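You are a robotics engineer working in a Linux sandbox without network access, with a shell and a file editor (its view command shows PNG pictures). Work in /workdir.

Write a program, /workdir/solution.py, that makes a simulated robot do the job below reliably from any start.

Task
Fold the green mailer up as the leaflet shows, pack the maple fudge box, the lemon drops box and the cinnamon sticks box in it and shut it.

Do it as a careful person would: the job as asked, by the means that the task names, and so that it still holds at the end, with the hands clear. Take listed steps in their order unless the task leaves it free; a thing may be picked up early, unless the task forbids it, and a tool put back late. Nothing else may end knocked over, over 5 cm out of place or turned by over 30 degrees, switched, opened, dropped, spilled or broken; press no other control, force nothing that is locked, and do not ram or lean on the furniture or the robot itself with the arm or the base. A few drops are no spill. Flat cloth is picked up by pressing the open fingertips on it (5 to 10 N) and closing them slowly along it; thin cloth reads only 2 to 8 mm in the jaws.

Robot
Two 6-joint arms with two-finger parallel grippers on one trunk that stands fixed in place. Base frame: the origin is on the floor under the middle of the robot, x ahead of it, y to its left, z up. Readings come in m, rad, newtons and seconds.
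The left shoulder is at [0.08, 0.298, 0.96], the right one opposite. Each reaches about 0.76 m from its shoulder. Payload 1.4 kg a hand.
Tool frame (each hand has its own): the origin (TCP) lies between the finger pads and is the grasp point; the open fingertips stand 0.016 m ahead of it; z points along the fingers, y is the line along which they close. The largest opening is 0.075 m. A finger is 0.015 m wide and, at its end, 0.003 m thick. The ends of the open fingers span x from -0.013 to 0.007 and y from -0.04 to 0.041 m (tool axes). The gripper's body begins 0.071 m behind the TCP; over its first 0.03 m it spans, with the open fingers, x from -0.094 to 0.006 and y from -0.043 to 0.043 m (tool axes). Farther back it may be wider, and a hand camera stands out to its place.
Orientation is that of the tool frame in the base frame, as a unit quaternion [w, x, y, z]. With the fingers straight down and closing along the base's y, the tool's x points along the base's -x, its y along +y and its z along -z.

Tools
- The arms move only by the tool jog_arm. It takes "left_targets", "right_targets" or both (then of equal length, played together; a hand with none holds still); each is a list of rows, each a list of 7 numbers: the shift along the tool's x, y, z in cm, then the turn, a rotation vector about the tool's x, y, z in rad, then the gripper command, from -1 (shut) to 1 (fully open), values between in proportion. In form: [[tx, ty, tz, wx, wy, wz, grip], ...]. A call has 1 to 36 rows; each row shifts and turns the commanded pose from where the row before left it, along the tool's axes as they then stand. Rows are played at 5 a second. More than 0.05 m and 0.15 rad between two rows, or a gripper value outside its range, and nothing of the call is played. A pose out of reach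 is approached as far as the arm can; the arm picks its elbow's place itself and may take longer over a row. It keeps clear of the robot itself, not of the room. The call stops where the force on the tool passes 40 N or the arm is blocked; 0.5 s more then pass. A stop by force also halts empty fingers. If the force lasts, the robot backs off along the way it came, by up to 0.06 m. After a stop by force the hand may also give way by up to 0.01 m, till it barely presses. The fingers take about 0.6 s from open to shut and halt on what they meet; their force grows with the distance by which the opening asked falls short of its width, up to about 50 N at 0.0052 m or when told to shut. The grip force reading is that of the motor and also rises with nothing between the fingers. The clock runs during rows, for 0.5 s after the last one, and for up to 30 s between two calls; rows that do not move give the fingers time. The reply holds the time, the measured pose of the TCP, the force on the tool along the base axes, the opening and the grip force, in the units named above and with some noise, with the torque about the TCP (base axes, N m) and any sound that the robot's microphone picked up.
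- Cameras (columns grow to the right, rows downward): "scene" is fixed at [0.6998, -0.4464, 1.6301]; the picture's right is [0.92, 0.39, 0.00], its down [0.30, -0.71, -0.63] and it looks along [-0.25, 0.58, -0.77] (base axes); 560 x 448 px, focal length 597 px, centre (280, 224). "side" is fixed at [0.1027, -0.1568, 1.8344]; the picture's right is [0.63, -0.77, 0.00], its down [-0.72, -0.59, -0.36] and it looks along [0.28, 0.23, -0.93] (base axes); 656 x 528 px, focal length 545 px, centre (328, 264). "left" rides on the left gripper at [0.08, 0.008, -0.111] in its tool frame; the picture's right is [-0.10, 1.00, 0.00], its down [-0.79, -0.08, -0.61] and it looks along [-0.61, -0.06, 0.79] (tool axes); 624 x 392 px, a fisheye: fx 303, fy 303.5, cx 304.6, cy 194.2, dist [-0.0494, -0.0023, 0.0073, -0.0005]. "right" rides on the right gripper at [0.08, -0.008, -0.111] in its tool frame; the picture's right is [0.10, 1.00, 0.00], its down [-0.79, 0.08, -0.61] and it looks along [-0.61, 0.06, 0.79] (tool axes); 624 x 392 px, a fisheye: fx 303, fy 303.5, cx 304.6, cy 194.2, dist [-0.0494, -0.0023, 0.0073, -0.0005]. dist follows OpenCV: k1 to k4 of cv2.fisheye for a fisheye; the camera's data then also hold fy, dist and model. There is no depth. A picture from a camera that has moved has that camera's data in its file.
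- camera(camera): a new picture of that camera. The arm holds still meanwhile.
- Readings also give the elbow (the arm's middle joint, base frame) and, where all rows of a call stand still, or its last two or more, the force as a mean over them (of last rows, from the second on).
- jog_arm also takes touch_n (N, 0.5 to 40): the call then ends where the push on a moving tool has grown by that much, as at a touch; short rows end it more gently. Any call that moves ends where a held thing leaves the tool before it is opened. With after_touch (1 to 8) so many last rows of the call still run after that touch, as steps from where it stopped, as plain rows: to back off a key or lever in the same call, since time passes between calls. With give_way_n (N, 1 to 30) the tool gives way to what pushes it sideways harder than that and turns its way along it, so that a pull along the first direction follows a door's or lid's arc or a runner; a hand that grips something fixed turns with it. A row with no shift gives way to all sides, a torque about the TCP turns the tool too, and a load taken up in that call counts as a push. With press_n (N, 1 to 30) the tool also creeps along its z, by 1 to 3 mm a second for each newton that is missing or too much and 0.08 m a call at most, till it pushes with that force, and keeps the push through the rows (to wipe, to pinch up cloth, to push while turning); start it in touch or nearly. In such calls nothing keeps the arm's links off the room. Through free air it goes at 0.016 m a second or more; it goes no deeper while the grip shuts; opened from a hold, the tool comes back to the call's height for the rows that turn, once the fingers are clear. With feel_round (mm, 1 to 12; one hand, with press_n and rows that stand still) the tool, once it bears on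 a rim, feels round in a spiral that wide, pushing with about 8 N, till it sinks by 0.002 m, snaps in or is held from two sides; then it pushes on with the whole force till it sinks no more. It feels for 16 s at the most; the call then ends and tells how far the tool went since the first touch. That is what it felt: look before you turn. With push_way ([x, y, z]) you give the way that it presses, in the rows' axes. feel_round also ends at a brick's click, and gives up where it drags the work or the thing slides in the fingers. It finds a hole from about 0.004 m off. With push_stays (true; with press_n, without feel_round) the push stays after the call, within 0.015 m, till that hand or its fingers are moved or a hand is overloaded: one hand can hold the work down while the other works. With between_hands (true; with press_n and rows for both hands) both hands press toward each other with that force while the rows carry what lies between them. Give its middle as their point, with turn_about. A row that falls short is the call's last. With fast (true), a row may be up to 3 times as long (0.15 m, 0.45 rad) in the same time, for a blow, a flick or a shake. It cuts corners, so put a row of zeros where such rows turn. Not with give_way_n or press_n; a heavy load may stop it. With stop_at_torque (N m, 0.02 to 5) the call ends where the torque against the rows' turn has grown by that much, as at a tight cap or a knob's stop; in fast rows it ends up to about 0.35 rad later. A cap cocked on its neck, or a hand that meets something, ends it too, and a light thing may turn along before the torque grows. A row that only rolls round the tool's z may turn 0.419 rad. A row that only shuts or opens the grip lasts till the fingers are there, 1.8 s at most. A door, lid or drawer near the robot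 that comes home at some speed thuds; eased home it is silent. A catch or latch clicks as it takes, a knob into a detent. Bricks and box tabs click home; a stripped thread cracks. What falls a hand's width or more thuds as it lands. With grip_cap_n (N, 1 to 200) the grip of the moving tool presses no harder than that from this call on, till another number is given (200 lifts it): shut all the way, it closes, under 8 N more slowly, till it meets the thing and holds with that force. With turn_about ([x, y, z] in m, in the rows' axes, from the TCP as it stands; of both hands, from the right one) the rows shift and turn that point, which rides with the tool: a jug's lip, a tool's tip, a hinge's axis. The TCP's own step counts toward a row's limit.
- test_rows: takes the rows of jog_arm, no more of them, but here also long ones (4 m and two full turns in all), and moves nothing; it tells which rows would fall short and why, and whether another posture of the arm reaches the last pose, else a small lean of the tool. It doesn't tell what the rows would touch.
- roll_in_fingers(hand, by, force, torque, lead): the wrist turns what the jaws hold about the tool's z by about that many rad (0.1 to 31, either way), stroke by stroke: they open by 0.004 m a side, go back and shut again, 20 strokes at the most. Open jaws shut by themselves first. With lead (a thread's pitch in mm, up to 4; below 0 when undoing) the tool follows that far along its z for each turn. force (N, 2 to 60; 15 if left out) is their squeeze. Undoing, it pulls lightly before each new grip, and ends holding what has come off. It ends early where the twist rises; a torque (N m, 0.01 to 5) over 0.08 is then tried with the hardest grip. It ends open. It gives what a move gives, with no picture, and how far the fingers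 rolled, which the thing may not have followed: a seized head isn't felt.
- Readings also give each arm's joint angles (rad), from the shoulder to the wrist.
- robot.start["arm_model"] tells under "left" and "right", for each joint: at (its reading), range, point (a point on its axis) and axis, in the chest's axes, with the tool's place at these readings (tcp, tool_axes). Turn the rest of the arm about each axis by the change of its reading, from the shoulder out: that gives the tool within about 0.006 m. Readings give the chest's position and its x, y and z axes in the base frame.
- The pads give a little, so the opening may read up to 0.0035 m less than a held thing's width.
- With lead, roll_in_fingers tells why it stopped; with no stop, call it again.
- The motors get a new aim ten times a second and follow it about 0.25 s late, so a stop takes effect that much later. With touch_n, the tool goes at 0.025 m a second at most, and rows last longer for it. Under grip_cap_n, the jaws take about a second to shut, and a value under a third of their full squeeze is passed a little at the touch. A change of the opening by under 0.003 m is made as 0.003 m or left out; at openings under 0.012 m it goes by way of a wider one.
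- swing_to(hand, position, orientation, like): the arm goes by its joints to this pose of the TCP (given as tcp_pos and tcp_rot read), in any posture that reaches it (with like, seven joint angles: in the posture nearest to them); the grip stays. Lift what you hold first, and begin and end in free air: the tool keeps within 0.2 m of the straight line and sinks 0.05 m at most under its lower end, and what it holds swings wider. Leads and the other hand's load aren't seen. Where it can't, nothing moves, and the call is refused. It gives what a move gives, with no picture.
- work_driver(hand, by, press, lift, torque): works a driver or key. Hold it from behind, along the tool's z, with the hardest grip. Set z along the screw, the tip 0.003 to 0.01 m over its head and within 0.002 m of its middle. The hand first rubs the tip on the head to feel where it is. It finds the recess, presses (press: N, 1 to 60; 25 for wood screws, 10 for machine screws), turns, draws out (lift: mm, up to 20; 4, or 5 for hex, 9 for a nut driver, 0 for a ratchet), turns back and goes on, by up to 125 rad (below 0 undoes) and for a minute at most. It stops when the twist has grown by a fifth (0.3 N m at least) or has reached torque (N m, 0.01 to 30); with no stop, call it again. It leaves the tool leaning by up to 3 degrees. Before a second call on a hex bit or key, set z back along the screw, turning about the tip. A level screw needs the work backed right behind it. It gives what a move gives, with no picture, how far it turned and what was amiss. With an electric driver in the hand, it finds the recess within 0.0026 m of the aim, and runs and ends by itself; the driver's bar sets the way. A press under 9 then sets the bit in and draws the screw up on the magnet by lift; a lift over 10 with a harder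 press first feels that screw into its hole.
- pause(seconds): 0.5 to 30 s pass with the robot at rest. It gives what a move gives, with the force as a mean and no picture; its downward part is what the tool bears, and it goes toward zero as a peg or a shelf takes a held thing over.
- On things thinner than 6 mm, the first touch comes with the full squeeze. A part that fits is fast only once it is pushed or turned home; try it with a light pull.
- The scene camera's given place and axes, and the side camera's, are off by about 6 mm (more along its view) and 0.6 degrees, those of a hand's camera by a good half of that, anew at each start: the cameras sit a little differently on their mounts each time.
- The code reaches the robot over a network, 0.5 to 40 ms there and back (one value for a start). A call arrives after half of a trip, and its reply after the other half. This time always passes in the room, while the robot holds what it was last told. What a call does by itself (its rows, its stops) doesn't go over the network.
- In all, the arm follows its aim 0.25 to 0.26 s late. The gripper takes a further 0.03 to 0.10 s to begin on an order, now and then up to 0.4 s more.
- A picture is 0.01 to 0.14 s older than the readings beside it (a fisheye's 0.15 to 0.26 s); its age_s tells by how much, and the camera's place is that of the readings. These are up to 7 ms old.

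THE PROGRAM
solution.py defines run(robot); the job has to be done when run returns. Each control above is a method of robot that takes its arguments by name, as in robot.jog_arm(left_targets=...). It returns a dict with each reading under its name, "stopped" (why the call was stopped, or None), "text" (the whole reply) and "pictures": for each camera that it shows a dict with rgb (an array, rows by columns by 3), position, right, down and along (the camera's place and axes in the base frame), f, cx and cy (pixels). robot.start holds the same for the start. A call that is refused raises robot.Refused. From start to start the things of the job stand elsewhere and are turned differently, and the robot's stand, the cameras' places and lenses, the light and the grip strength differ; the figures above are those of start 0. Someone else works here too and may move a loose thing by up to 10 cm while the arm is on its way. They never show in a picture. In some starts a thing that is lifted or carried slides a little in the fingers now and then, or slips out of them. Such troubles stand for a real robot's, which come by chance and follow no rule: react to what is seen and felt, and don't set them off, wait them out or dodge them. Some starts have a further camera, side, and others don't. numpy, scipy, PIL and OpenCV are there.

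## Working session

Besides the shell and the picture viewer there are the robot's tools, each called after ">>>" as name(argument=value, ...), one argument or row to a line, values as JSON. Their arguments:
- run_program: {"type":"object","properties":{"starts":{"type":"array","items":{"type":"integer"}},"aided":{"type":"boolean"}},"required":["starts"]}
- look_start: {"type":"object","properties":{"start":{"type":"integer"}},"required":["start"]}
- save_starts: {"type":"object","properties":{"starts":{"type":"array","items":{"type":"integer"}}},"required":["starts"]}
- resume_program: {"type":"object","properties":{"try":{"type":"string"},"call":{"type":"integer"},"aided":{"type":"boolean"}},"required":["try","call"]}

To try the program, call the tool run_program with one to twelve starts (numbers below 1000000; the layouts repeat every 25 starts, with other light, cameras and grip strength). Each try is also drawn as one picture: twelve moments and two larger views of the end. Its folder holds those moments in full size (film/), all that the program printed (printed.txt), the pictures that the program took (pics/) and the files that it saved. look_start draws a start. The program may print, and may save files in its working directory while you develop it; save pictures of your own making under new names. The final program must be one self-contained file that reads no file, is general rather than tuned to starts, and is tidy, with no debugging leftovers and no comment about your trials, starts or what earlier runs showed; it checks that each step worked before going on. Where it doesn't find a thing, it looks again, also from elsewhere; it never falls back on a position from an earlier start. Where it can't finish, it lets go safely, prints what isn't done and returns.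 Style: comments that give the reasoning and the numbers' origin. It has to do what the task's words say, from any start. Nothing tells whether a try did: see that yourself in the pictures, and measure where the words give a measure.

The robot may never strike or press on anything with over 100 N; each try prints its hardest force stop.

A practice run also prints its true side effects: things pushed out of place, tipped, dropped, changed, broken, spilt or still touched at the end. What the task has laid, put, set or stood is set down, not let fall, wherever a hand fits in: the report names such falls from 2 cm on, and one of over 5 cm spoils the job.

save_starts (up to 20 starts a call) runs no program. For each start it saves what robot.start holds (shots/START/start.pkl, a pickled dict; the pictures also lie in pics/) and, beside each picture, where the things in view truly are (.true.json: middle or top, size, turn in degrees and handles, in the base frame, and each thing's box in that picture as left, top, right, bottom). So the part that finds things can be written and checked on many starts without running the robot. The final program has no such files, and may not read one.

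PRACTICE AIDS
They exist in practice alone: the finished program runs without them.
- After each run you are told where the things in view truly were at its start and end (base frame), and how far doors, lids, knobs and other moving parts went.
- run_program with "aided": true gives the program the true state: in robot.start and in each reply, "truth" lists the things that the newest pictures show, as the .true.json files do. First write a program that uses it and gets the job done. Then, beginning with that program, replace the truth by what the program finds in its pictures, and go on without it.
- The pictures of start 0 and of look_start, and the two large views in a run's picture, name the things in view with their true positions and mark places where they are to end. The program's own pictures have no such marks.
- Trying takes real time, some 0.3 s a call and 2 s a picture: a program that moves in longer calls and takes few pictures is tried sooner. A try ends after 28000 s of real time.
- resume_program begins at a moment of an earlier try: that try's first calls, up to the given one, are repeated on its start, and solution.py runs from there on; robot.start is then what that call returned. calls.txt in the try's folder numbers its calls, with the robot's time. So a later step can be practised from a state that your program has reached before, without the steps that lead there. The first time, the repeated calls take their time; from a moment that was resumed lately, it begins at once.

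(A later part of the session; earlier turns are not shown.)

```bash
cd /workdir; cat src/h_jobs.py src/i_pack.py src/j_shut.py
```

```text
# ------------------------------------------------------- the folding strokes
# A crease keeps two thirds of what it was bent beyond 16 degrees, once it has been held
# there for a few seconds. So a wall that is to stand upright is folded nearly flat.
def kept(peak):
    return 0.665 * (peak - 16)


def peak_for(rest):
    return rest / 0.665 + 16


SHUT_TIP = TIP * Z
PINCH_ROLL = 50


def from_upright(options):
    return np.arccos(np.clip(-options[:, 2, 2], -1, 1)) / DEG


def finger_tips(options, way):
    """Tool points on the tip of that finger which lies in a given direction."""
    return np.sign(options[:, :, 1] @ way)[:, None] * Y + TIP * Z


def lowest_corner(options):
    return 0.005 * np.clip(-20 * options[:, 2, :1], -1, 1) * X


def pinch_jobs(m, name, spots, touch, roll=PINCH_ROLL):
    """One fingertip stands on a crease, the other takes the panel's edge; the hand then rolls about the crease."""
    way, hinge = m.way(name), m.hinge(name)
    options = turn(-hinge * 2.3 * DEG) @ family(way, (-8, 0, 8), [0])    # the outer tip is lower by the card's thickness
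    tips = finger_tips(options, -way) + lowest_corner(options)
    jobs = []
    for x, y in spots:
        anchor = m.at(x, y, 3)
        rolled = [Step(anchor, 0.068, m.bent({name: a}), touch, swing=turn(hinge * a * DEG), force=-Z) for a in (0, roll / 2, roll)]
        away = Step(anchor + 0.03 * Z - 0.02 * way, FULL_OPEN, m.bent({name: kept(roll)}), swing=rolled[-1].swing)
        jobs.append(Job([Step(anchor + 0.025 * Z, FULL_OPEN, m), *rolled, away], options, tips, 0.0003 * np.abs(options[:, :, 2] @ hinge) / DEG))
    return jobs


LEVEL_TIPS = np.concatenate([family(turn(a * DEG * Z) @ X, range(-40, 41, 10), [0]) for a in range(0, 180, 15)])


def press_jobs(m, spots, opening=0.07):
    """Both fingertips press a flat part of the card on the table."""
    flat = [name for name in PANELS if m.face(name)[2] > 0.99 and m.on(name, *1000 * PANELS[name].middle)[2] < TABLE + 0.008]
    tips = SHUT_TIP + lowest_corner(LEVEL_TIPS)
    return [Job([Step(m.at(x, y, 30), opening, m), Step(m.at(x, y, 3), opening, m, (*flat, 'table'), force=-Z)],
                LEVEL_TIPS, tips, 0.00005 * from_upright(LEVEL_TIPS) + 0.004 * (opening == 0)) for x, y in spots]


def hold_jobs(m, s):
    """The far end of a side strip is out of the other hand's way."""
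    return press_jobs(m.bent({'inner L': 0, 'inner R': 0, 'top L': 0, 'top R': 0}), [(s * 200, 0), (s * 190, 15)])


def pushing(m, name, x, y, opening=0.0, touch=(), **more):
    """The fingertip on a panel's outer face, but never in the table."""
    point = np.maximum(m.on(name, x, y, -1.5), [-9, -9, TABLE + 0.006])
    return Step(point, opening, m, (name, 'table', *touch), (PANELS[name], *m.frames[name]), **more)


def gripping(m, name, x, y, opening=CARD, **more):
    """The jaws on both faces of a panel; the options are given as on the flat blank."""
    return Step(m.on(name, x, y), opening, m, (name,), swing=m.frames[name][0], shut=opening == CARD, **more)


def back_jobs(m, peak):
    """The lid covers the back wall from behind, so a wing serves as the handle that swings both over."""
    jobs, now = [], m.angle('back')
    for (side, s), (first, last) in itertools.product(SIDES.items(), ((20, -12), (35, -20))):
        wing = 'wing ' + side

        def at(a, bend, opening=CARD, **more):
            return gripping(m.bent({'back': a, 'lid': np.interp(a, [now, 60], [m.angle('lid'), -20]), wing: bend}), wing, s * 130, 193, opening, **more)
        start, end = at(now, first, 0.07).but(mailer=m), gripping(m.bent({'back': kept(peak)}), wing, s * 130, 193, 0.07)
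        arc = [at(a, np.interp(a, [50, 120], [first, last])) for a in np.linspace(now, peak, 9)]
        steps = [start.but(back=0.05, touch=()), start, *arc, at((peak + kept(peak)) / 2, last / 2), end.but(opening=CARD, shut=True), end, end.but(back=0.05)]
        options = np.array([tool_axes(turn(s * a * DEG * Z) @ (-s * X), way * Z) for a in range(-10, 51, 10) for way in (1, -1)])
        jobs.append(Job(steps, options, 0 * Z, 0.0001 * (first - 20)))
    return jobs


def lid_jobs(m, peak, slope=92):
    """From above, the grip on a wing can bear down hard enough to fold the back wall nearly flat."""
    jobs, now, rest = [], m.angle('back'), kept(peak)
    for side, s in SIDES.items():
        wing = 'wing ' + side

        def at(a, opening=CARD, force=0):
            return gripping(m.bent({'back': a, 'lid': slope - a, wing: 0}), wing, s * 104, 210, opening, force=-force * unit([s * 0.15, 0, 1]))
        start = at(now, 0.07).but(point=m.on(wing, s * 104, 210), mailer=m)
        arc = [at(a, force=np.interp(a, [95, peak], [0, 12])) for a in np.linspace(now, peak, 8)]
        after = m.bent({'back': rest, 'lid': -kept(peak - slope)})
        end = at(rest, 0.07).but(point=at(rest).point + 0.012 * Y, mailer=after)
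        steps = [start.but(back=0.04, touch=()), start, start.but(opening=CARD, shut=True), *arc, at((peak + rest) / 2, force=6), at(rest), end,
                 end.but(point=end.point + s * 0.03 * X, back=0.03, touch=())]
        options = np.array([tool_axes(turn(s * a * DEG * Z) @ (-s * X), way * Z) for a in range(55, 81, 5) for way in (1, -1)])
        jobs.append(Job(steps, options, 0 * Z, 0.01 * np.abs(options[:, 0, 2])))
    return jobs


def hand_axes(along, camera, s=1):
    """An orientation given for the mailer's right side by the way of the fingers and of the camera; s = -1 mirrors it."""
    along, camera = np.array([along, camera]) * [s, 1, 1]
    return tool_axes(along, np.cross(along, camera))


LEANS = np.array([turn(np.array(v) * 9 * DEG) for v in itertools.product((0, -1, 1), repeat=3)])


def push_job(m, name, peak, keys, spare=16, opening=0.0, touch=(), gives=None):
    """A fingertip pushes a panel over from its outer face and lets it come back.

    Keys give, for some angles of the panel, the spot on it and the hand's orientation; gives, how far its parent yields there."""
    now, rest = m.angle(name), kept(peak)
    angles, xs, ys, axes = zip(*keys)
    orientation = Slerp(angles, Rotation.from_matrix(axes))

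    def shape(a, yielded):
        parent = PANELS[name].parent
        return m.bent({name: a, parent: m.angle(parent) + (0 if gives is None else np.interp(yielded, angles, gives))})

    def at(a, yielded=-90):
        return pushing(shape(a, yielded), name, np.interp(a, angles, xs), np.interp(a, angles, ys), opening, touch,
                       swing=orientation(np.clip(a, angles[0], angles[-1])).as_matrix())
    start, end = at(now - spare).but(mailer=m, touch=touch), at(rest - spare, rest).but(mailer=shape(rest, rest), touch=touch)
    arc = [at(a, a) for a in np.linspace(now, peak, 2 + int((peak - now) / 20))]
    steps = [start.but(back=0.045), start, *arc, at((peak + rest) / 2, rest), at(rest, rest), end, end.but(back=0.045)]
    tip = SHUT_TIP - np.sign(axes[0][:, 1] @ m.face(name)) * Y
    return Job(steps, LEANS, tip, 0.008 * Rotation.from_matrix(LEANS).magnitude(), tip_first=arc[-1:])


def front_jobs(m, peak):
    return [push_job(m, 'front', peak, [(a, s * 68, -112, hand_axes([-0.12, 0.1, -0.98], X, s)) for a in (0, 180)]) for s in SIDES.values()]


def ear_jobs(m, name, peak):
    """At first an ear is pushed low down: a higher push tips its wall in, and the ear then jams on the flat strip."""
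    s, touch = SIDES[name[-1]], ('floor', 'table', 'outer ' + name[-1])
    if name.startswith('front'):
        keys = [(-50, 85, [-0.3, 0, -0.95]), (-10, 67, [-0.45, 0.3, -0.84]), (60, 67, [-0.55, 0.3, -0.78]), (110, 88, [-0.62, 0.1, -0.78]),
                (150, 88, [-0.65, -0.13, -0.75])]
        return [push_job(m, name, peak, [(a, s * 129, -y, hand_axes(along, s * X, s)) for a, y, along in keys], 20, 0.0, touch)]
    # the wing hangs over a back ear: one finger of the open hand reaches in under it
    keys = [(-50, 85, [-0.54, -0.11, -0.83], [-0.72, -0.42, 0.53]), (-10, 67, [-0.38, -0.15, -0.91], [-0.88, -0.22, 0.4]),
            (60, 67, [-0.38, -0.1, -0.92], [-0.88, -0.22, 0.4]), (110, 88, [-0.32, 0.3, -0.9], [-0.8, -0.58, 0.1]),
            (150, 88, [-0.26, 0.59, -0.77], [-0.65, -0.69, -0.31])]
    return [push_job(m, name, peak, [(a, s * 129, y, hand_axes(along, camera, s)) for a, y, along, camera in keys], 20, 0.05, touch)]


def nudge_jobs(m, wall):
    """Brings a wall back against the stop that its ears make, from wherever friction has left it."""
    if wall == 'front':
        name, spot, axes = wall, (-60, -112), hand_axes([0.05, 0.1, -1], X)
        states = [{wall: a} for a in (m.angle(wall) - 14, 88, 99)]
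    else:
        name, spot, axes = 'wing L', (-130, 185), hand_axes([0.3, 0.1, -0.95], [0.6, -0.8, 0.1])
        states = [{wall: a, 'lid': m.angle('lid') + b} for a, b in ((m.angle(wall) - 8, -5), (88, 4), (91, 22))]
    start, *arc = (pushing(m.bent(state), name, *spot, swing=axes) for state in states)
    start = start.but(mailer=m, touch=())
    return [Job([start.but(back=0.04), start, *arc, start, start.but(back=0.04)], LEANS, SHUT_TIP, 0.008 * Rotation.from_matrix(LEANS).magnitude())]


def strip_jobs(m, side, low=7):
    """One finger raises a side strip and tips its inner wall over; the other then comes down outside the outer wall."""
    s, (outer, top, inner) = SIDES[side], (f'{part} {side}' for part in ('outer', 'top', 'inner'))
    ears, strip = {f'{wall} ear {side}': 90 for wall in ('front', 'back')}, (outer, top, inner)
    now, jobs = m.angle(inner) + m.angle(top), []
    options = family(X, range(-30, 31, 10), [0])
    tips = finger_tips(options, -s * X)
    for y, tilt in itertools.product((-15, 0, 15), (0, 12)):
        arc = []
        for a, b, r, opening, lean in ((12, 40, 222, 0, 42), (28, 44, 219, 0, 38), (55, 46, 212, 0.035, 28), (80, 48, 206, FULL_OPEN, 12), (91, 52, 204, FULL_OPEN, tilt / 2),
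                                       (91, 75, 204, FULL_OPEN, 0), (91, 100, 207, FULL_OPEN, 0), (90, 125, 212, FULL_OPEN, 0), (89, 140, 215, 0.06, 0),
                                       (89, 158, 212, 0.048, 0), (90, 176, 208, 0.036, 0), (90, 180, 205, WALL, 0)):
            bent = m.bent({**ears, outer: a, top: b / 2, inner: b / 2})
            arc.append(pushing(bent, inner, s * r, y, opening, (*strip, *ears), swing=turn(s * Y * max(lean, tilt) * DEG)))
        # the fingertip goes in under the inner wall's edge, clear of the table, on which it would jam
        wedge = [Step(m.at(s * x, y, z), 0, m.bent({inner: b, top: 0}), ('table', inner), None, arc[0].swing)
                 for x, z, b in ((256, low, now), (234, low, max(now, 25)), (222, 14, 40), (214, 32, 55))]
        steps = [Step(wedge[0].point + 0.04 * Z, 0, m, swing=arc[0].swing), *wedge, *arc,
                 Step(arc[-1].point + [-s * 0.01, 0, 0.065], 0.03, arc[-1].mailer)]
        jobs.append(Job(steps, options, tips, 0.00005 * from_upright(options) + 0.002 * (tilt > 0)))
    return jobs


def wall_jobs(m, side):
    """The jaws take a finished side wall from above: the mailer's best handle."""
    strip = [f'{part} {side}' for part in ('outer', 'top', 'inner', 'front ear', 'back ear')]
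    options = family(X, range(-40, 41, 10), [0])
    jobs = []
    for y in (0, -25, -40):
        down = Step(m.at(SIDES[side] * 90, y, 50), WALL, m, strip, force=-Z, shut=True)
        around = down.but(opening=0.035, force=0 * Z, shut=False)
        jobs.append(Job([around.but(point=down.point + 0.06 * Z, touch=()), around, down], options, 0 * Z, 0.00005 * from_upright(options)))
    return jobs


# ----------------------------------------------------------------- packing
# The three boxes, in the task's order (length, width, m). They only fit as a stack.
BOXES = {'maple fudge': (0.115, 0.052), 'lemon drops': (0.100, 0.054), 'cinnamon sticks': (0.108, 0.045)}
BOX_HEIGHT = 0.016
STACK_AT = np.array([0, -0.002, 0])    # a little to the front, so that the hand clears the lid
GRIP_HEIGHT = 0.006    # of the fingertips over a box's underside; any lower, and the hand meets the mailer's walls


def box_grips():
    """Grips across a box's width, as orientations, tool points (the middle of its underside) and costs."""
    options, along = family(Y, range(-60, 61, 5), [0]), np.array([0, -12, 12, -22, 22, -32, 32]) / 1000
    options, along = np.repeat(options, len(along), 0), np.tile(along, len(options))
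    lowest = finger_points(0 * options[:, 0], options, 0)[..., 2].min(-1)
    tcp = along[:, None] * X + (GRIP_HEIGHT - lowest)[:, None] * Z
    return options, -np.einsum('nji,nj->ni', options, tcp), 0.1 * np.abs(along) + 0.00004 * from_upright(options)


GRIPS = box_grips()


class Box:
    def __init__(self, name):
        self.name, (self.length, self.width) = name, BOXES[name]
        self.place, self.bottom = None, None
        self.half = np.array([self.length, self.width, 0]) / 2
        self.points = np.array([self.half * [x, y, 0] + z * Z for x in (-1, -0.5, 0, 0.5, 1) for y in (-1, 1) for z in (0, BOX_HEIGHT)])

    def block(self):
        return np.r_[self.place[:2], self.bottom], axes_of(self.place), -self.half, self.half + BOX_HEIGHT * Z


def set_job(bottom):
    """Taking a box from a level top, or putting it there."""
    low = Step(bottom * Z, FULL_OPEN, None, ('table',))
    return Job([low.but(point=low.point + 0.05 * Z), low], *GRIPS)


def stack_job(m, box, level):
    low = Step(STACK_AT + (TABLE + CARD + level * BOX_HEIGHT) * Z, box.width + 0.006 + 0.004 * level, m, ('front', 'back', 'floor', 'table'))
    return Job([low.but(point=STACK_AT + (TABLE + 0.095) * Z), low.but(point=STACK_AT + (TABLE + 0.06) * Z), low], *GRIPS)


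def grip_stroke(job, hand, grip, score, place):
    return Stroke(job, hand, np.flatnonzero(job.kept == grip)[0], score, place)


def plan_transfer(room, mailer, box, level):
    """Strokes that take a box and put it down: in the mailer if one grip suits both ends, else where such a grip can take it again."""
    fetch, stack, table = set_job(box.bottom), stack_job(mailer.placed(), box, level), set_job(TABLE)
    ends, around = np.array([box.place, box.place + np.pi * Z]), room.with_mailer(mailer)
    fetching = {hand: offered_ranks(fetch, around, hand, ends) for hand in HANDS}
    stacking = {hand: offered_ranks(stack, room, hand, mailer.place) for hand in HANDS}
    score, hand, end, grip = max((both.max(), hand, *np.unravel_index(both.argmax(), both.shape))
                                 for hand in HANDS for both in [np.minimum(fetching[hand], stacking[hand])])
    if score > -0.002:
        return grip_stroke(fetch, hand, grip, score, ends[end]), grip_stroke(stack, hand, grip, score, mailer.place), True
    enough = min(0.001, max(ranks.max() for ranks in fetching.values()) - 0.002)
    if enough < -1 or max(ranks.max() for ranks in stacking.values()) < 0:
        return None
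    for spot in around.free_spots(box):
        if min(np.linalg.norm(spot[:2] - base[:2]) for base in BASE.values()) > 0.5:    # the reach of an upright hand
            continue
        both = np.array([spot, spot + np.pi * Z])
        there = {hand: offered_ranks(table, around, hand, both) for hand in HANDS}
        if max(np.minimum(there[hand], stacking[hand]).max() for hand in HANDS) < 0:
            continue
        for hand in HANDS:
            scores = np.minimum(fetching[hand][:, None], there[hand])
            if scores.max() > enough:
                end, way, grip = np.unravel_index(scores.argmax(), scores.shape)
                return grip_stroke(fetch, hand, grip, scores.max(), ends[end]), grip_stroke(table, hand, grip, scores.max(), both[way]), False


# ---------------------------------------------------------------- shutting
def tuck_jobs(m, peak, lean=-62):
    """The jaws take the tuck flap by its edge and fold it; the lid goes back meanwhile, which spares the wrist."""
    jobs, now = [], m.angle('lid')
    for across, first in itertools.product((-75, -60, -45, -30, 30, 45, 60, 75), (10, 35)):
        x, y = np.sign(across) * min(1.5 * abs(across), 30 + abs(across) / 2, 62), np.interp(abs(across), [0, 60, 90], [287, 282, 272])

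        def at(a, lid, opening=CARD):
            return gripping(m.bent({'tuck': a, 'lid': lid}), 'tuck', x, y, opening)
        start, end = at(first, now, 0.06).but(point=m.on('tuck', x, y), mailer=m), at(kept(peak), -kept(-lean), 0.06)
        arc = [at(a, np.interp(a, [first, peak], [now, lean])) for a in np.linspace(first, peak, 7)]
        steps = [start.but(back=0.045, touch=()), start, start.but(opening=CARD, shut=True), *arc,
                 at((peak + kept(peak)) / 2, (lean - kept(-lean)) / 2), end.but(opening=CARD, shut=True), end, end.but(back=0.045)]
        options = np.array([tool_axes(turn(-across * DEG * Z) @ -Y, way * Z) for way in (1, -1)])
        jobs.append(Job(steps, options, 0 * Z, 0.00005 * first))
    return jobs


def wing_jobs(m, side, peak):
    """The side of a finger ploughs a wing in by its edge, where the lever is longest; the hand turns along, and the lid gives way to and fro."""
    s, name, lid = SIDES[side], 'wing ' + side, m.angle('lid')
    options = np.array([hand_axes([-np.sin(inward * DEG), np.cos(inward * DEG), -np.tan(pitch * DEG)], Z, s) @ turn(roll * DEG * Z)
                        for inward in (54, 62, 70) for pitch in (28, 38, 48) for roll in range(0, 360, 20)])
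    options = options[(s * options[:, 0, 0] < 0.35) & (s * (turn(-s * 55 * DEG * Z) @ options)[:, 0, 0] < 0.2)]    # a finger's sloping back would catch on the edge

    def at(a, gives=None):
        turned, yields = (np.interp(a, (0, 20, 55, 85, 110, 160), values) for values in ((0, 0, 35, 55, 55, 55), (0, 14, 12, 3, -5, -12)))
        return pushing(m.bent({name: a, 'lid': lid + (yields if gives is None else gives)}), name, s * 144, 186, swing=turn(-s * turned * DEG * Z))
    now, rest = m.angle(name), kept(peak)
    arc = [at(a) for a in np.linspace(now, peak, 2 + int((peak - now) / 20))]
    start, end = at(now - 12).but(mailer=m, aside=s * 0.01 * X, touch=()), at(rest, -4).but(aside=s * 0.018 * X, touch=())
    steps = [start.but(back=0.03, aside=s * 0.025 * X), start, *arc, at((peak + rest) / 2, -8), at(rest, -4), end, end.but(back=0.045)]
    return [Job(steps, options, SHUT_TIP - 0.028 * Z, 0.003 * options[:, 2, 2] ** 2 + 0.002 * np.abs(options[:, 1, 2]))]


def front_wall_jobs(m):
    options, jobs = family(Y, range(-50, 51, 10), [0]), []
    for x in (-50, 50):
        down = Step(m.at(x, -56.6, 62), CARD, m, ('front',), force=-Z, shut=True)
        around = down.but(opening=0.03, force=0 * Z, shut=False)
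        jobs.append(Job([around.but(point=down.point + 0.05 * Z, touch=()), around, down], options, 0 * Z, 0.00005 * from_upright(options)))
    return jobs


def handle_jobs(m):
    return wall_jobs(m, 'L') + wall_jobs(m, 'R') + front_wall_jobs(m)


def shut_jobs(m):
    """The front finger of the open hand draws the lid forward by the tuck and folds that in; the rear finger then presses the lid down."""
    options, lid, tuck = family(Y, range(-30, 31, 10), [0]), m.angle('lid'), m.angle('tuck')

    def tucking(lid, tuck, tilt, out):
        bent, swing = m.bent({'lid': lid, 'tuck': tuck}), turn(tilt * DEG * X)
        point = bent.on('tuck', 0, 237 + out, -1.5)
        across = (bent.on('lid', 0, 200, -1.5) - point) @ bent.face('lid') / (swing @ Y @ bent.face('lid'))
        return Step(point, np.interp(lid, (5, 35), (FULL_OPEN, across)), bent, ('tuck', 'lid', 'front'), swing=swing)

    def pressing(lid, tuck, tilt, out):
        bent, swing = m.bent({'lid': lid, 'tuck': tuck}), turn(tilt * DEG * X)
        return Step(bent.on('lid', 0, 127.4 + out, -1.5) - FULL_OPEN * swing @ Y, FULL_OPEN, bent, ('lid',), swing=swing)
    arc = [tucking(a, *(np.interp(a, (lid, 5, 20, 35, 48, 58, 70), values) for values in (
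        (tuck, 88, 98, 110, 114, 114, 112), (5, 8, 10, 12, 15, 18, 22), (42, 42, 42, 42, 42, 38, 30)))) for a in (lid, (lid + 5) / 2, 5, 20, 35, 48, 58, 70)]
    start = tucking(lid, tuck - 18, 5, 42).but(mailer=m, touch=())
    down = [pressing(70, 102, 22, 62), pressing(80, 95, 17, 66), pressing(90, 90, 12, 68)]
    steps = [start.but(back=0.04), start, *arc, *down, down[-1].but(back=0.06)]
    return [Job(steps, options, finger_tips(options, -Y) + lowest_corner(options), 0.00005 * from_upright(options))]
```

```bash
cd /workdir; cat src/dbg.py; for i in 24 25 26 27 28 29 30 32 34; do echo "### e$i"; cat src/e$i.py; done; ls; ls src
```

```text
import pickle
np.set_printoptions(precision=3, suppress=True, linewidth=200, formatter={'float':lambda v:f'{v:.4g}' if abs(v)>1e-4 else '0'})
LOG=[]; PREV={}
class Spy:
    def __init__(s,robot): s.robot=robot; s.start=robot.start; s.Refused=robot.Refused; s.last=robot.start; s.truth={}; s.note(robot.start); s.n=0; s.keys=set()
    def note(s,r):
        for t in r.get('truth') or []: s.truth[t['name']]=t
    def __getattr__(s,k):
        f=getattr(s.robot,k)
        def g(**kw):
            r=f(**kw); s.note(r); s.n+=1
            for a in r:
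                if a not in s.start and a not in s.keys and a not in('taken','left_mean force','right_mean force') and not any(x in a for x in('allow a turn','stopped in','out of reach','stops so far')): print('  KEY',s.n,a[:60],str(r[a])[:80]); s.keys.update([a] if 'mean' in a or a in('stopped','text') else [])
            if 'left_tcp_pos' in r: s.last={a:b for a,b in r.items() if a not in('pictures','truth','text')}
            LOG.append(dict(call=k,n=s.n,kw=kw if k=='camera' else None,r=s.last,truth=dict(s.truth),fresh=[t['name'] for t in r.get('truth') or []],pic=r['pictures'][kw['camera']] if k=='camera' else None,text=r.get('text','')[-300:] if k!='camera' else ''))
            return r
        return g
    def ang(s): return {k[13:]:t['now'] for k,t in s.truth.items() if 'now' in t and abs(t['now'])>0.3}
    def frame(s):
        m=s.truth['green mailer']; return np.array([*m['centre'][:2],0.75]),turn([0,0,m['yaw']*DEG])
def savelog(): pickle.dump(LOG,open('log.pkl','wb'))
def tname(n):
    s={'L':'left ','R':'right '}.get(n[-1],''); n=n[:-2] if s else n
    return 'green mailer '+s+{'front':'front wall','back':'back wall','tuck':'tuck flap','wing':'lid wing','outer':'outer wall','top':'wall top','inner':'inner wall'}.get(n,n)
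def true_mailer(tr,fresh=None):
    m=tr['green mailer']; st=np.zeros(6+len(CREASES)); st[:2]=m['centre'][:2]; st[5]=m['yaw']*DEG
    for n in CREASES:
        if tname(n) in tr: st[INDEX[n]]=tr[tname(n)]['now']*DEG
    if fresh:
        ax=turn(st[5]*Z); get=lambda n,k:np.array(tr[tname(n)][k]); has=lambda n:tname(n) in fresh
        def el(n,sg):
            a=ax.T@get(n,'axis')*(-SIDES[n[-1]]); a=a*sg; return np.arctan2(a[2],a[1]*sg)
        for wall,sg in(('back',1),('front',-1)):
            for sd in 'LR':
                if not has(wall) and has(f'{wall} ear {sd}'): st[INDEX[wall]]=el(f'{wall} ear {sd}',sg)
        if not(has('back') or has('back ear L') or has('back ear R')) and has('lid'):
            a=ax.T@(get('lid','pivot')-[*st[:2],TABLE+.0015]); st[INDEX['back']]=np.arctan2(a[2],a[1]-.0566)
        for sd in 'LR':
            if not has('lid') and has('wing '+sd): st[INDEX['lid']]=(el('wing '+sd,1)+1)%(2*np.pi)-1-st[INDEX['back']]
        for n in ('front','back','lid'):
            if not has(n): tr[tname(n)]={**tr.get(tname(n),{}),'now':round(st[INDEX[n]]/DEG,1)}
        M=Mailer(st); A=[];B=[]
        for n in CREASES:
            if tname(n) in fresh:
                P=PANELS[n]; R,t=M.frames[n]; v=t+R@(P.crease+P.axis*dot(P.middle-P.crease,P.axis))
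                if n[:-2] in('outer','top','inner') or n in('front','back','lid','tuck'): A.append(v[:2]-st[:2]); B.append(np.array(tr[tname(n)]['pivot'][:2])-st[:2])
        if A:
            A=np.array(A);B=np.array(B); st[5]+=np.sum(A[:,0]*B[:,1]-A[:,1]*B[:,0])/(np.sum(A*A)+0.004)
    return Mailer(st)
def tm(robot): return true_mailer(robot.truth,LOG[-1]['fresh'] if LOG else [t['name'] for t in robot.start.get('truth') or []])
def angs(robot):
    t=tm(robot); fr=LOG[-1]['fresh'] if LOG else []; ab=lambda n:n.replace('front ear ','fe').replace('back ear ','be').replace(' ','')
    ch=[n for n in CREASES if abs(t.angle(n)-PREV.get(n,0))>1.5]; PREV.update({n:t.angle(n) for n in ch})
    return ' '.join(f"{ab(n)}{'=' if tname(n) in fr else '~'}{t.angle(n):.0f}" for n in ch)+(f" TILT{robot.truth['green mailer']['tilt']}" if robot.truth['green mailer']['tilt']>1 else '')
def cmp(w,tag=''):
    t=tm(w.robot); m=w.mailer; fr=LOG[-1]['fresh']
    print(tag,'n',w.robot.n,'pose err',((m.state[:2]-t.state[:2])*1000).round(1),round((m.yaw-t.yaw)/DEG,1),{n:(round(t.angle(n),1),round(m.angle(n),1)) for n in CREASES if tname(n) in fr and abs(m.angle(n)-t.angle(n))>1.5})
def sync(w,pose=True):
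    t=tm(w.robot)
    fr=LOG[-1]['fresh'] if LOG else [x['name'] for x in w.robot.start.get('truth') or []]
    for n in CREASES: w.eyes.expect({n:t.angle(n)},0.5 if tname(n) in fr else 4)
    if pose:
        for k,s in ((0,0.0007),(1,0.0007),(5,0.003)): w.eyes.reset(k,t.state[k],s)
def loc(w,p): m=w.mailer; return (m.axes.T@(p-m.origin)*1000).round(1)
def calib(w):
    sync(w); aid_room(w)
    for h in HANDS: w.park(h)
    w.look('scene','side')
    for h in HANDS:
        m=w.mailer
        w.view_from(h,m.at(0,60,0),[0.2,0.23],lambda s:0.015*(1+s[:,2]),aim=-0.1)
        v=w.views([h]); ok=w.eyes.fit_fingers(v[0]); st,sp,e,f=w.eyes.fit(v); w.eyes.accept(st,sp); print(h,ok,e.sum(),f.sum(),w.eyes.left)
        for x,y in ((-110,-60),(110,-60)):
            w.view_from(h,m.at(x,y,0),[0.2,0.25]); e,f=w.look(h); print(h,e.sum(),f.sum(),w.eyes.left,w.arms[h].error*1000)
        w.park(h)
    cmp(w)
def _note(w,tag,stroke,step):
    A=w.arms[stroke.hand]; ax=turn(stroke.place[2]*Z); t=tm(w.robot); m=w.mailer
    print(f'{w.robot.n} {tag}: off',(-ax.T@w.miss(stroke,step)*1000).round(0),*(['rot',ro.round(0)] if np.abs(ro:=ax.T@turn_of(A.pose()[1]@stroke.pose(step)[1].T)/DEG).max()>2.5 else []),*(['w',round(A.width*1000,1)] if A.width>0.0005 else []),'F',(ax.T@A.load).round(0),*(['Ft',ft.round(0)] if np.abs(ft:=ax.T@np.linalg.solve(jacobian(stroke.hand,A.q_read).T,A.trim*STIFFNESS)[:3]).max()>2.5 else []),angs(w.robot),*(['moved',mv.round(0)] if np.abs(mv:=np.r_[loc(w,t.origin)[:2],(t.yaw-m.yaw)/DEG]).max()>1.5 else []),)
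Worker.note=_note
def true_box(tr,n):
    b=Box(n); t=tr[n+' box']; b.place=np.array([*t['centre'][:2],t['yaw']*DEG]); b.bottom=t['centre'][2]-0.008; return b
def aid_room(w):
    l=w.robot.truth['lemon drops box']; o=np.array([*l['centre'][:2],TABLE]); R=turn(l['yaw']*DEG*Z); r=w.room
    r.blocks['board']=(o,R,np.array([-.078,-.133,0]),np.array([.078,.133,.016]))
    for n in BOXES: r.blocks[n]=true_box(w.robot.truth,n).block()
    r.blocks['leaflet']=(o+R@[0,.28,0],R@turn(-28*DEG*X),np.array([-.66,0,0]),np.array([.02,.1,.34]))
    r.edge=(o+R@[0,-.19,0],R@Y)
def pick(w,jobs,holds=None,hands=HANDS):
    s,a,b=best_pair(w.room,jobs,holds,w.mailer.place,hands)
    print('pick',round(s*1000,1),[len(j.options) for j in jobs],*[(x.hand,x.R[:,2].round(2),x.R[:,0].round(2),(x.steps[1].point*1000).round(0)[:2]) for x in (a,b) if x])
    if a is None: raise Failed('no stroke')
    return a,b
def trace(w,S,steps,pace=0.008,tag='s',**k):
    for i,s in enumerate(steps):
        w.follow(S,[s],pace,**k); w.note(f'{tag}{i}',S,s)
def snap(w,*c):
    for n in c or ('scene',): w.picture(n)
def ckpt(w,name,**extra):
    d=dict(arms={h:dict(a.__dict__) for h,a in w.arms.items()},eyes={k:v for k,v in w.eyes.__dict__.items() if k!='arms'},room=dict(w.room.__dict__),truth=w.robot.truth,n=w.robot.n,extra=extra,
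           w={k:v for k,v in w.__dict__.items() if k not in('robot','arms','eyes','room','reply','seen')})
    pickle.dump(d,open(f'ck_{name}.pkl','wb')); print('CKPT',name,'call',w.robot.n)
CK=None
def restore(w):
    import base64
    d=pickle.loads(base64.b64decode(CK))
    w.cameras=CAMERAS
    for h,a in w.arms.items(): a.__dict__.update(d['arms'][h])
    w.eyes.__dict__.update(d['eyes']); w.room.__dict__.update(d['room']); w.__dict__.update(d['w']); w.robot.truth={**d['truth'],**w.robot.truth}; w.robot.n=d['n']
    return d['extra']
def run(robot):
    robot=Spy(robot); w=Worker(robot)
    try: main(w)
    except Failed as e: print('FAILED',e)
    finally: savelog()
def held(w,H,S):
    if H is not None: w.let_go(H)
    w.park(S[1].hand); w.park(S[0].hand); w.hold(S[1]); w.note('hold',S[1],S[1].steps[1]); sync(w); return S
def saveH(H): return (H.hand,H.R,H.tip,H.shift,H.place,H.steps[1].point)
def loadH(w,d):
    m=w.mailer.placed(); job=press_jobs(m.bent({n:0 for n in CREASES}),[d[5][:2]*1000])[0]; H=Stroke(job,d[0],0,0.01,d[4]); H.R,H.tip,H.shift=d[1:4]; return H
def solo(w,jobs,hand):
    S=best_strokes(w.room,jobs,hand,w.mailer.place,w.bulk(other(hand)))
    if not S: raise Failed(f'no stroke {[len(j.options) for j in jobs]}')
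    S=S[0]; print('solo',round(S.score*1000,1),[len(j.options) for j in jobs],S.hand,S.R[:,2].round(2),S.R[:,0].round(2)); return S
def saveS(S):
    return dict(hand=S.hand,R=S.R,tip=S.tip,shift=S.shift,place=S.place,score=S.score,steps=[{**vars(s),'mailer':s.mailer.state,'against':None} for s in S.steps])
def loadS(d):
    S=Stroke.__new__(Stroke); S.__dict__.update(d); S.steps=[Step(**{**s,'mailer':Mailer(s['mailer'])}) for s in d['steps']]; return S
VERBOSE=False
def need(ok):
    if not ok: raise Failed('need')
### e24
BT=('back ear L','back ear R','wing L','wing R','outer L','outer R','table','back')
def held(w,H,S):
    if H is not None: w.let_go(H)
    w.park(S[1].hand); w.park(S[0].hand); w.hold(S[1]); w.note('hold',S[1],S[1].steps[1]); sync(w); return S
def main(w):
    ex=restore(w)
    job=pinch_jobs(Mailer(np.zeros(6+len(CREASES))),'front',[(-45,-57)],('front','floor','table'))[0]
    S=Stroke(job,'left',0,0.01,None); S.hand,S.R,S.tip,S.shift,_=ex['S']; S.place=w.mailer.place
    w.carry(S,np.linspace(S.place,[0.355,0.225,-90*DEG],14)); sync(w); print(w.mailer.place,angs(w.robot))
    for sd,s in SIDES.items():
        m=w.mailer.placed(); S,_=pick(w,pinch_jobs(m,'inner '+sd,[(s*170.5,0)],('inner '+sd,'top '+sd,'outer '+sd,'table'))); w.pinch(S); sync(w)
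    m=w.mailer.placed(); S,_=pick(w,pinch_jobs(m,'back',[(-108,55),(108,55)],BT)); w.pinch(S); sync(w); ckpt(w,'pinched'); m=w.mailer.placed()
    S,H=held(w,None,pick(w,back_jobs(m,128),hold_jobs(m,-1))); w.swing(S); sync(w); w.let_go(H); sync(w); ckpt(w,'swung'); m=w.mailer.placed()
    S,H=held(w,None,pick(w,lid_jobs(m,156),hold_jobs(m,1))); w.swing(S,2.5); sync(w); snap(w); m=w.mailer.placed()
    S,_=pick(w,front_jobs(m,154)[:1],None,['left']); w.push(S,2.5); sync(w); w.let_go(H); sync(w); snap(w); ckpt(w,'walls')
### e25
def held(w,H,S):
    if H is not None: w.let_go(H)
    w.park(S[1].hand); w.park(S[0].hand); w.hold(S[1]); w.note('hold',S[1],S[1].steps[1]); sync(w); return S
def main(w):
    ex=restore(w); m=w.mailer.placed()
    S,H=held(w,None,pick(w,lid_jobs(m,154),hold_jobs(m,1))); w.swing(S,2.5); sync(w); snap(w); m=w.mailer.placed()
    S,_=pick(w,front_jobs(m,155)[:1],None,['left']); w.push(S,2.5); sync(w); snap(w); ckpt(w,'walls',H=(H.R,H.tip,H.shift,H.place,H.steps[1].point))
    for wall in('back','front'):
        m=w.mailer.placed(); J=ear_jobs(m,wall+' ear L',145); print([len(j.options) for j in J])
        S=best_strokes(w.room,J,'left',m.place*0+w.mailer.place,w.bulk('right'))[0]; w.push(S); sync(w); snap(w)
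    w.let_go(H); sync(w); ckpt(w,'earsL')
### e26
def main(w):
    ex=restore(w); H=loadH(w,('right',*ex['H']))
    for wall in('back','front'):
        w.push(solo(w,ear_jobs(w.mailer.placed(),wall+' ear L',152),'left')); sync(w); snap(w)
    ckpt(w,'earsL',H=saveH(H))
    S=solo(w,strip_jobs(w.mailer.placed(),'L'),'left'); w.roll_strip(S); snap(w,'scene','left'); ckpt(w,'shutL',H=saveH(H))
### e27
def main(w):
    ex=restore(w); H=loadH(w,ex['H'])
    S=solo(w,strip_jobs(w.mailer.placed(),'L'),'left'); print(S.steps[1].point); w.roll_strip(S); ckpt(w,'shutL',H=saveH(H))
    st=S.steps[-2]
    for dz in (3,6,9,12,15):
        w.track(S,[st.but(shut=True,point=st.point-dz*0.001*Z)]); w.note(f'down{dz}',S,st)
    snap(w,'scene','left')
    w.follow(S,[st.but(opening=0.03)],least=4); w.note('open',S,st); w.follow(S,[st.but(opening=0.03,point=st.point+0.01*X),S.steps[-1]]); w.note('off',S,S.steps[-1]); snap(w,'scene','left')
### e28
def main(w):
    ex=restore(w); sync(w)
    P=np.array([.345,.19,-80*DEG]); m=w.mailer.placed()
    _,_,H=best_pair(w.room,strip_jobs(m.bent({'front ear R':87,'back ear R':87}),'R'),wall_jobs(m,'L'),P,['right']); H.place=w.mailer.place
    w.take_wall(H); w.slide(H,np.linspace(H.place,P,6)); sync(w)
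    for wall in('back','front'):
        w.push(solo(w,ear_jobs(w.mailer.placed(),wall+' ear R',152),'right')); sync(w); need(w.mailer.angle(wall+' ear R')>75)
    ckpt(w,'earsR',H=saveS(H))
    S=solo(w,strip_jobs(w.mailer.placed(),'R'),'right'); need(w.roll_strip(S)); sync(w); w.park('right'); snap(w); ckpt(w,'tray',H=saveS(H))
### e29
def boxes(w):
    for n in BOXES:
        t=w.robot.truth[n+' box']; print('   ',n[:3],loc(w,np.array(t['centre'])),'yaw',round(t['yaw']-w.mailer.yaw/DEG),'tilt',t['tilt'],end='')
    print()
def main(w):
    ex=restore(w); H=loadS(ex['H']); aid_room(w); w.room.cleared=np.array([.401,.186,-44*DEG])
    print(joint_room(inverse("left",*to_room(np.array([.36,.27,-54*DEG]),*H.steps[-1].pose(H.R,H.tip))))); w.slide(H,np.linspace(H.place,[.36,.27,-54*DEG],10)); w.leave_wall(H,H.steps[-1]); w.park('left'); snap(w); sync(w); print(w.mailer.place)
    for lv,n in enumerate(BOXES):
        for k in range(2):
            b=true_box(w.robot.truth,n); w.room.blocks.pop(n,None); plan=plan_transfer(w.room,w.mailer,b,lv); need(plan); A,B,done=plan
            print(n,A.hand,from_upright(A.R[None]).round(),A.R.T@Z,(-A.R@A.tip*1000).round(),round(A.score*1000,1),B.place,done)
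            need(w.lift_box(A,b)); boxes(w); w.set_box(B,b); boxes(w); w.park(A.hand); snap(w); boxes(w)
            if done: break
    ckpt(w,'packed')
### e30
def main(w):
    global VERBOSE; VERBOSE=True
    ex=restore(w); m=w.mailer.placed()
    S,H=pick(w,tuck_jobs(m,118),wall_jobs(m,'L')+wall_jobs(m,'R'))
    w.take_wall(H); w.bear_down(H,WALL_PRESS); sync(w); w.swing(S); sync(w); snap(w); w.leave_wall(H,H.steps[-1]); w.park(H.hand); sync(w); ckpt(w,'tuck')
    S=solo(w,wing_jobs(w.mailer.placed(),'L',115),'left'); w.push(S); sync(w); w.park('left'); snap(w); ckpt(w,'wingL')
### e32
def main(w):
    global VERBOSE; VERBOSE=True
    ex=restore(w); w.move_mailer(np.array([.36,.2,-85*DEG])); sync(w); print(w.mailer.place)
    for sd,hand in (('L','left'),('R','right')):
        m=w.mailer.placed(); S,H=pick(w,wing_jobs(m,sd,142),handle_jobs(m),[hand]); w.park(hand)
        w.take_wall(H); w.bear_down(H,6); sync(w); w.push(S); sync(w); w.leave_wall(H,H.steps[-1]); w.park(hand); w.park(H.hand); snap(w); sync(w); ckpt(w,'wing'+sd)
### e34
def main(w):
    global VERBOSE; VERBOSE=False
    ex=restore(w)
    for sd,hand in (('R','right'),('L','left')):
        m=w.mailer.placed(); S,H=pick(w,wing_jobs(m,sd,162),handle_jobs(m),[hand]); w.park(hand)
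        w.take_wall(H); w.bear_down(H,6); sync(w); w.push(S); sync(w); w.leave_wall(H,H.steps[-1]); w.park(hand); w.park(H.hand); sync(w)
    ckpt(w,'wings')
    need(min(w.mailer.angle('wing R'),w.mailer.angle('wing L'))>90)
    S=solo(w,shut_jobs(w.mailer.placed()),'left'); w.take(S); w.settle(S,S.steps[1],0.003)
    for i,st in enumerate(S.steps[2:-1]):
        w.track(S,[st],0.008); w.note(f'v{i}',S,st)
        if i in (7,10): snap(w)
    w.wait(4); w.note('held',S,st); w.follow(S,S.steps[-1:]); w.note('up',S,S.steps[-1]); w.park('left'); w.wait(5); snap(w); print(angs(w.robot))
T.pkl
cam.py
ed.py
feas.py
lib.py
mk.sh
old
pics
runs
sheet.py
shots
slerp.py
solution.py
src
src_old1
start0
t1.py
t2.py
t3.py
t4.py
tt.py
v
a_arm.py
b_move.py
c_shape.py
d_mailer.py
dbg.py
e12.py
e13.py
e14.py
e15.py
e16.py
e17.py
e18.py
e19.py
e20.py
e21.py
e22.py
e23.py
e24.py
e25.py
e26.py
e27.py
e28.py
e29.py
e30.py
e31.py
e32.py
e33.py
e34.py
e_plan.py
f_see.py
g_act.py
h_jobs.py
i_pack.py
j_shut.py
```

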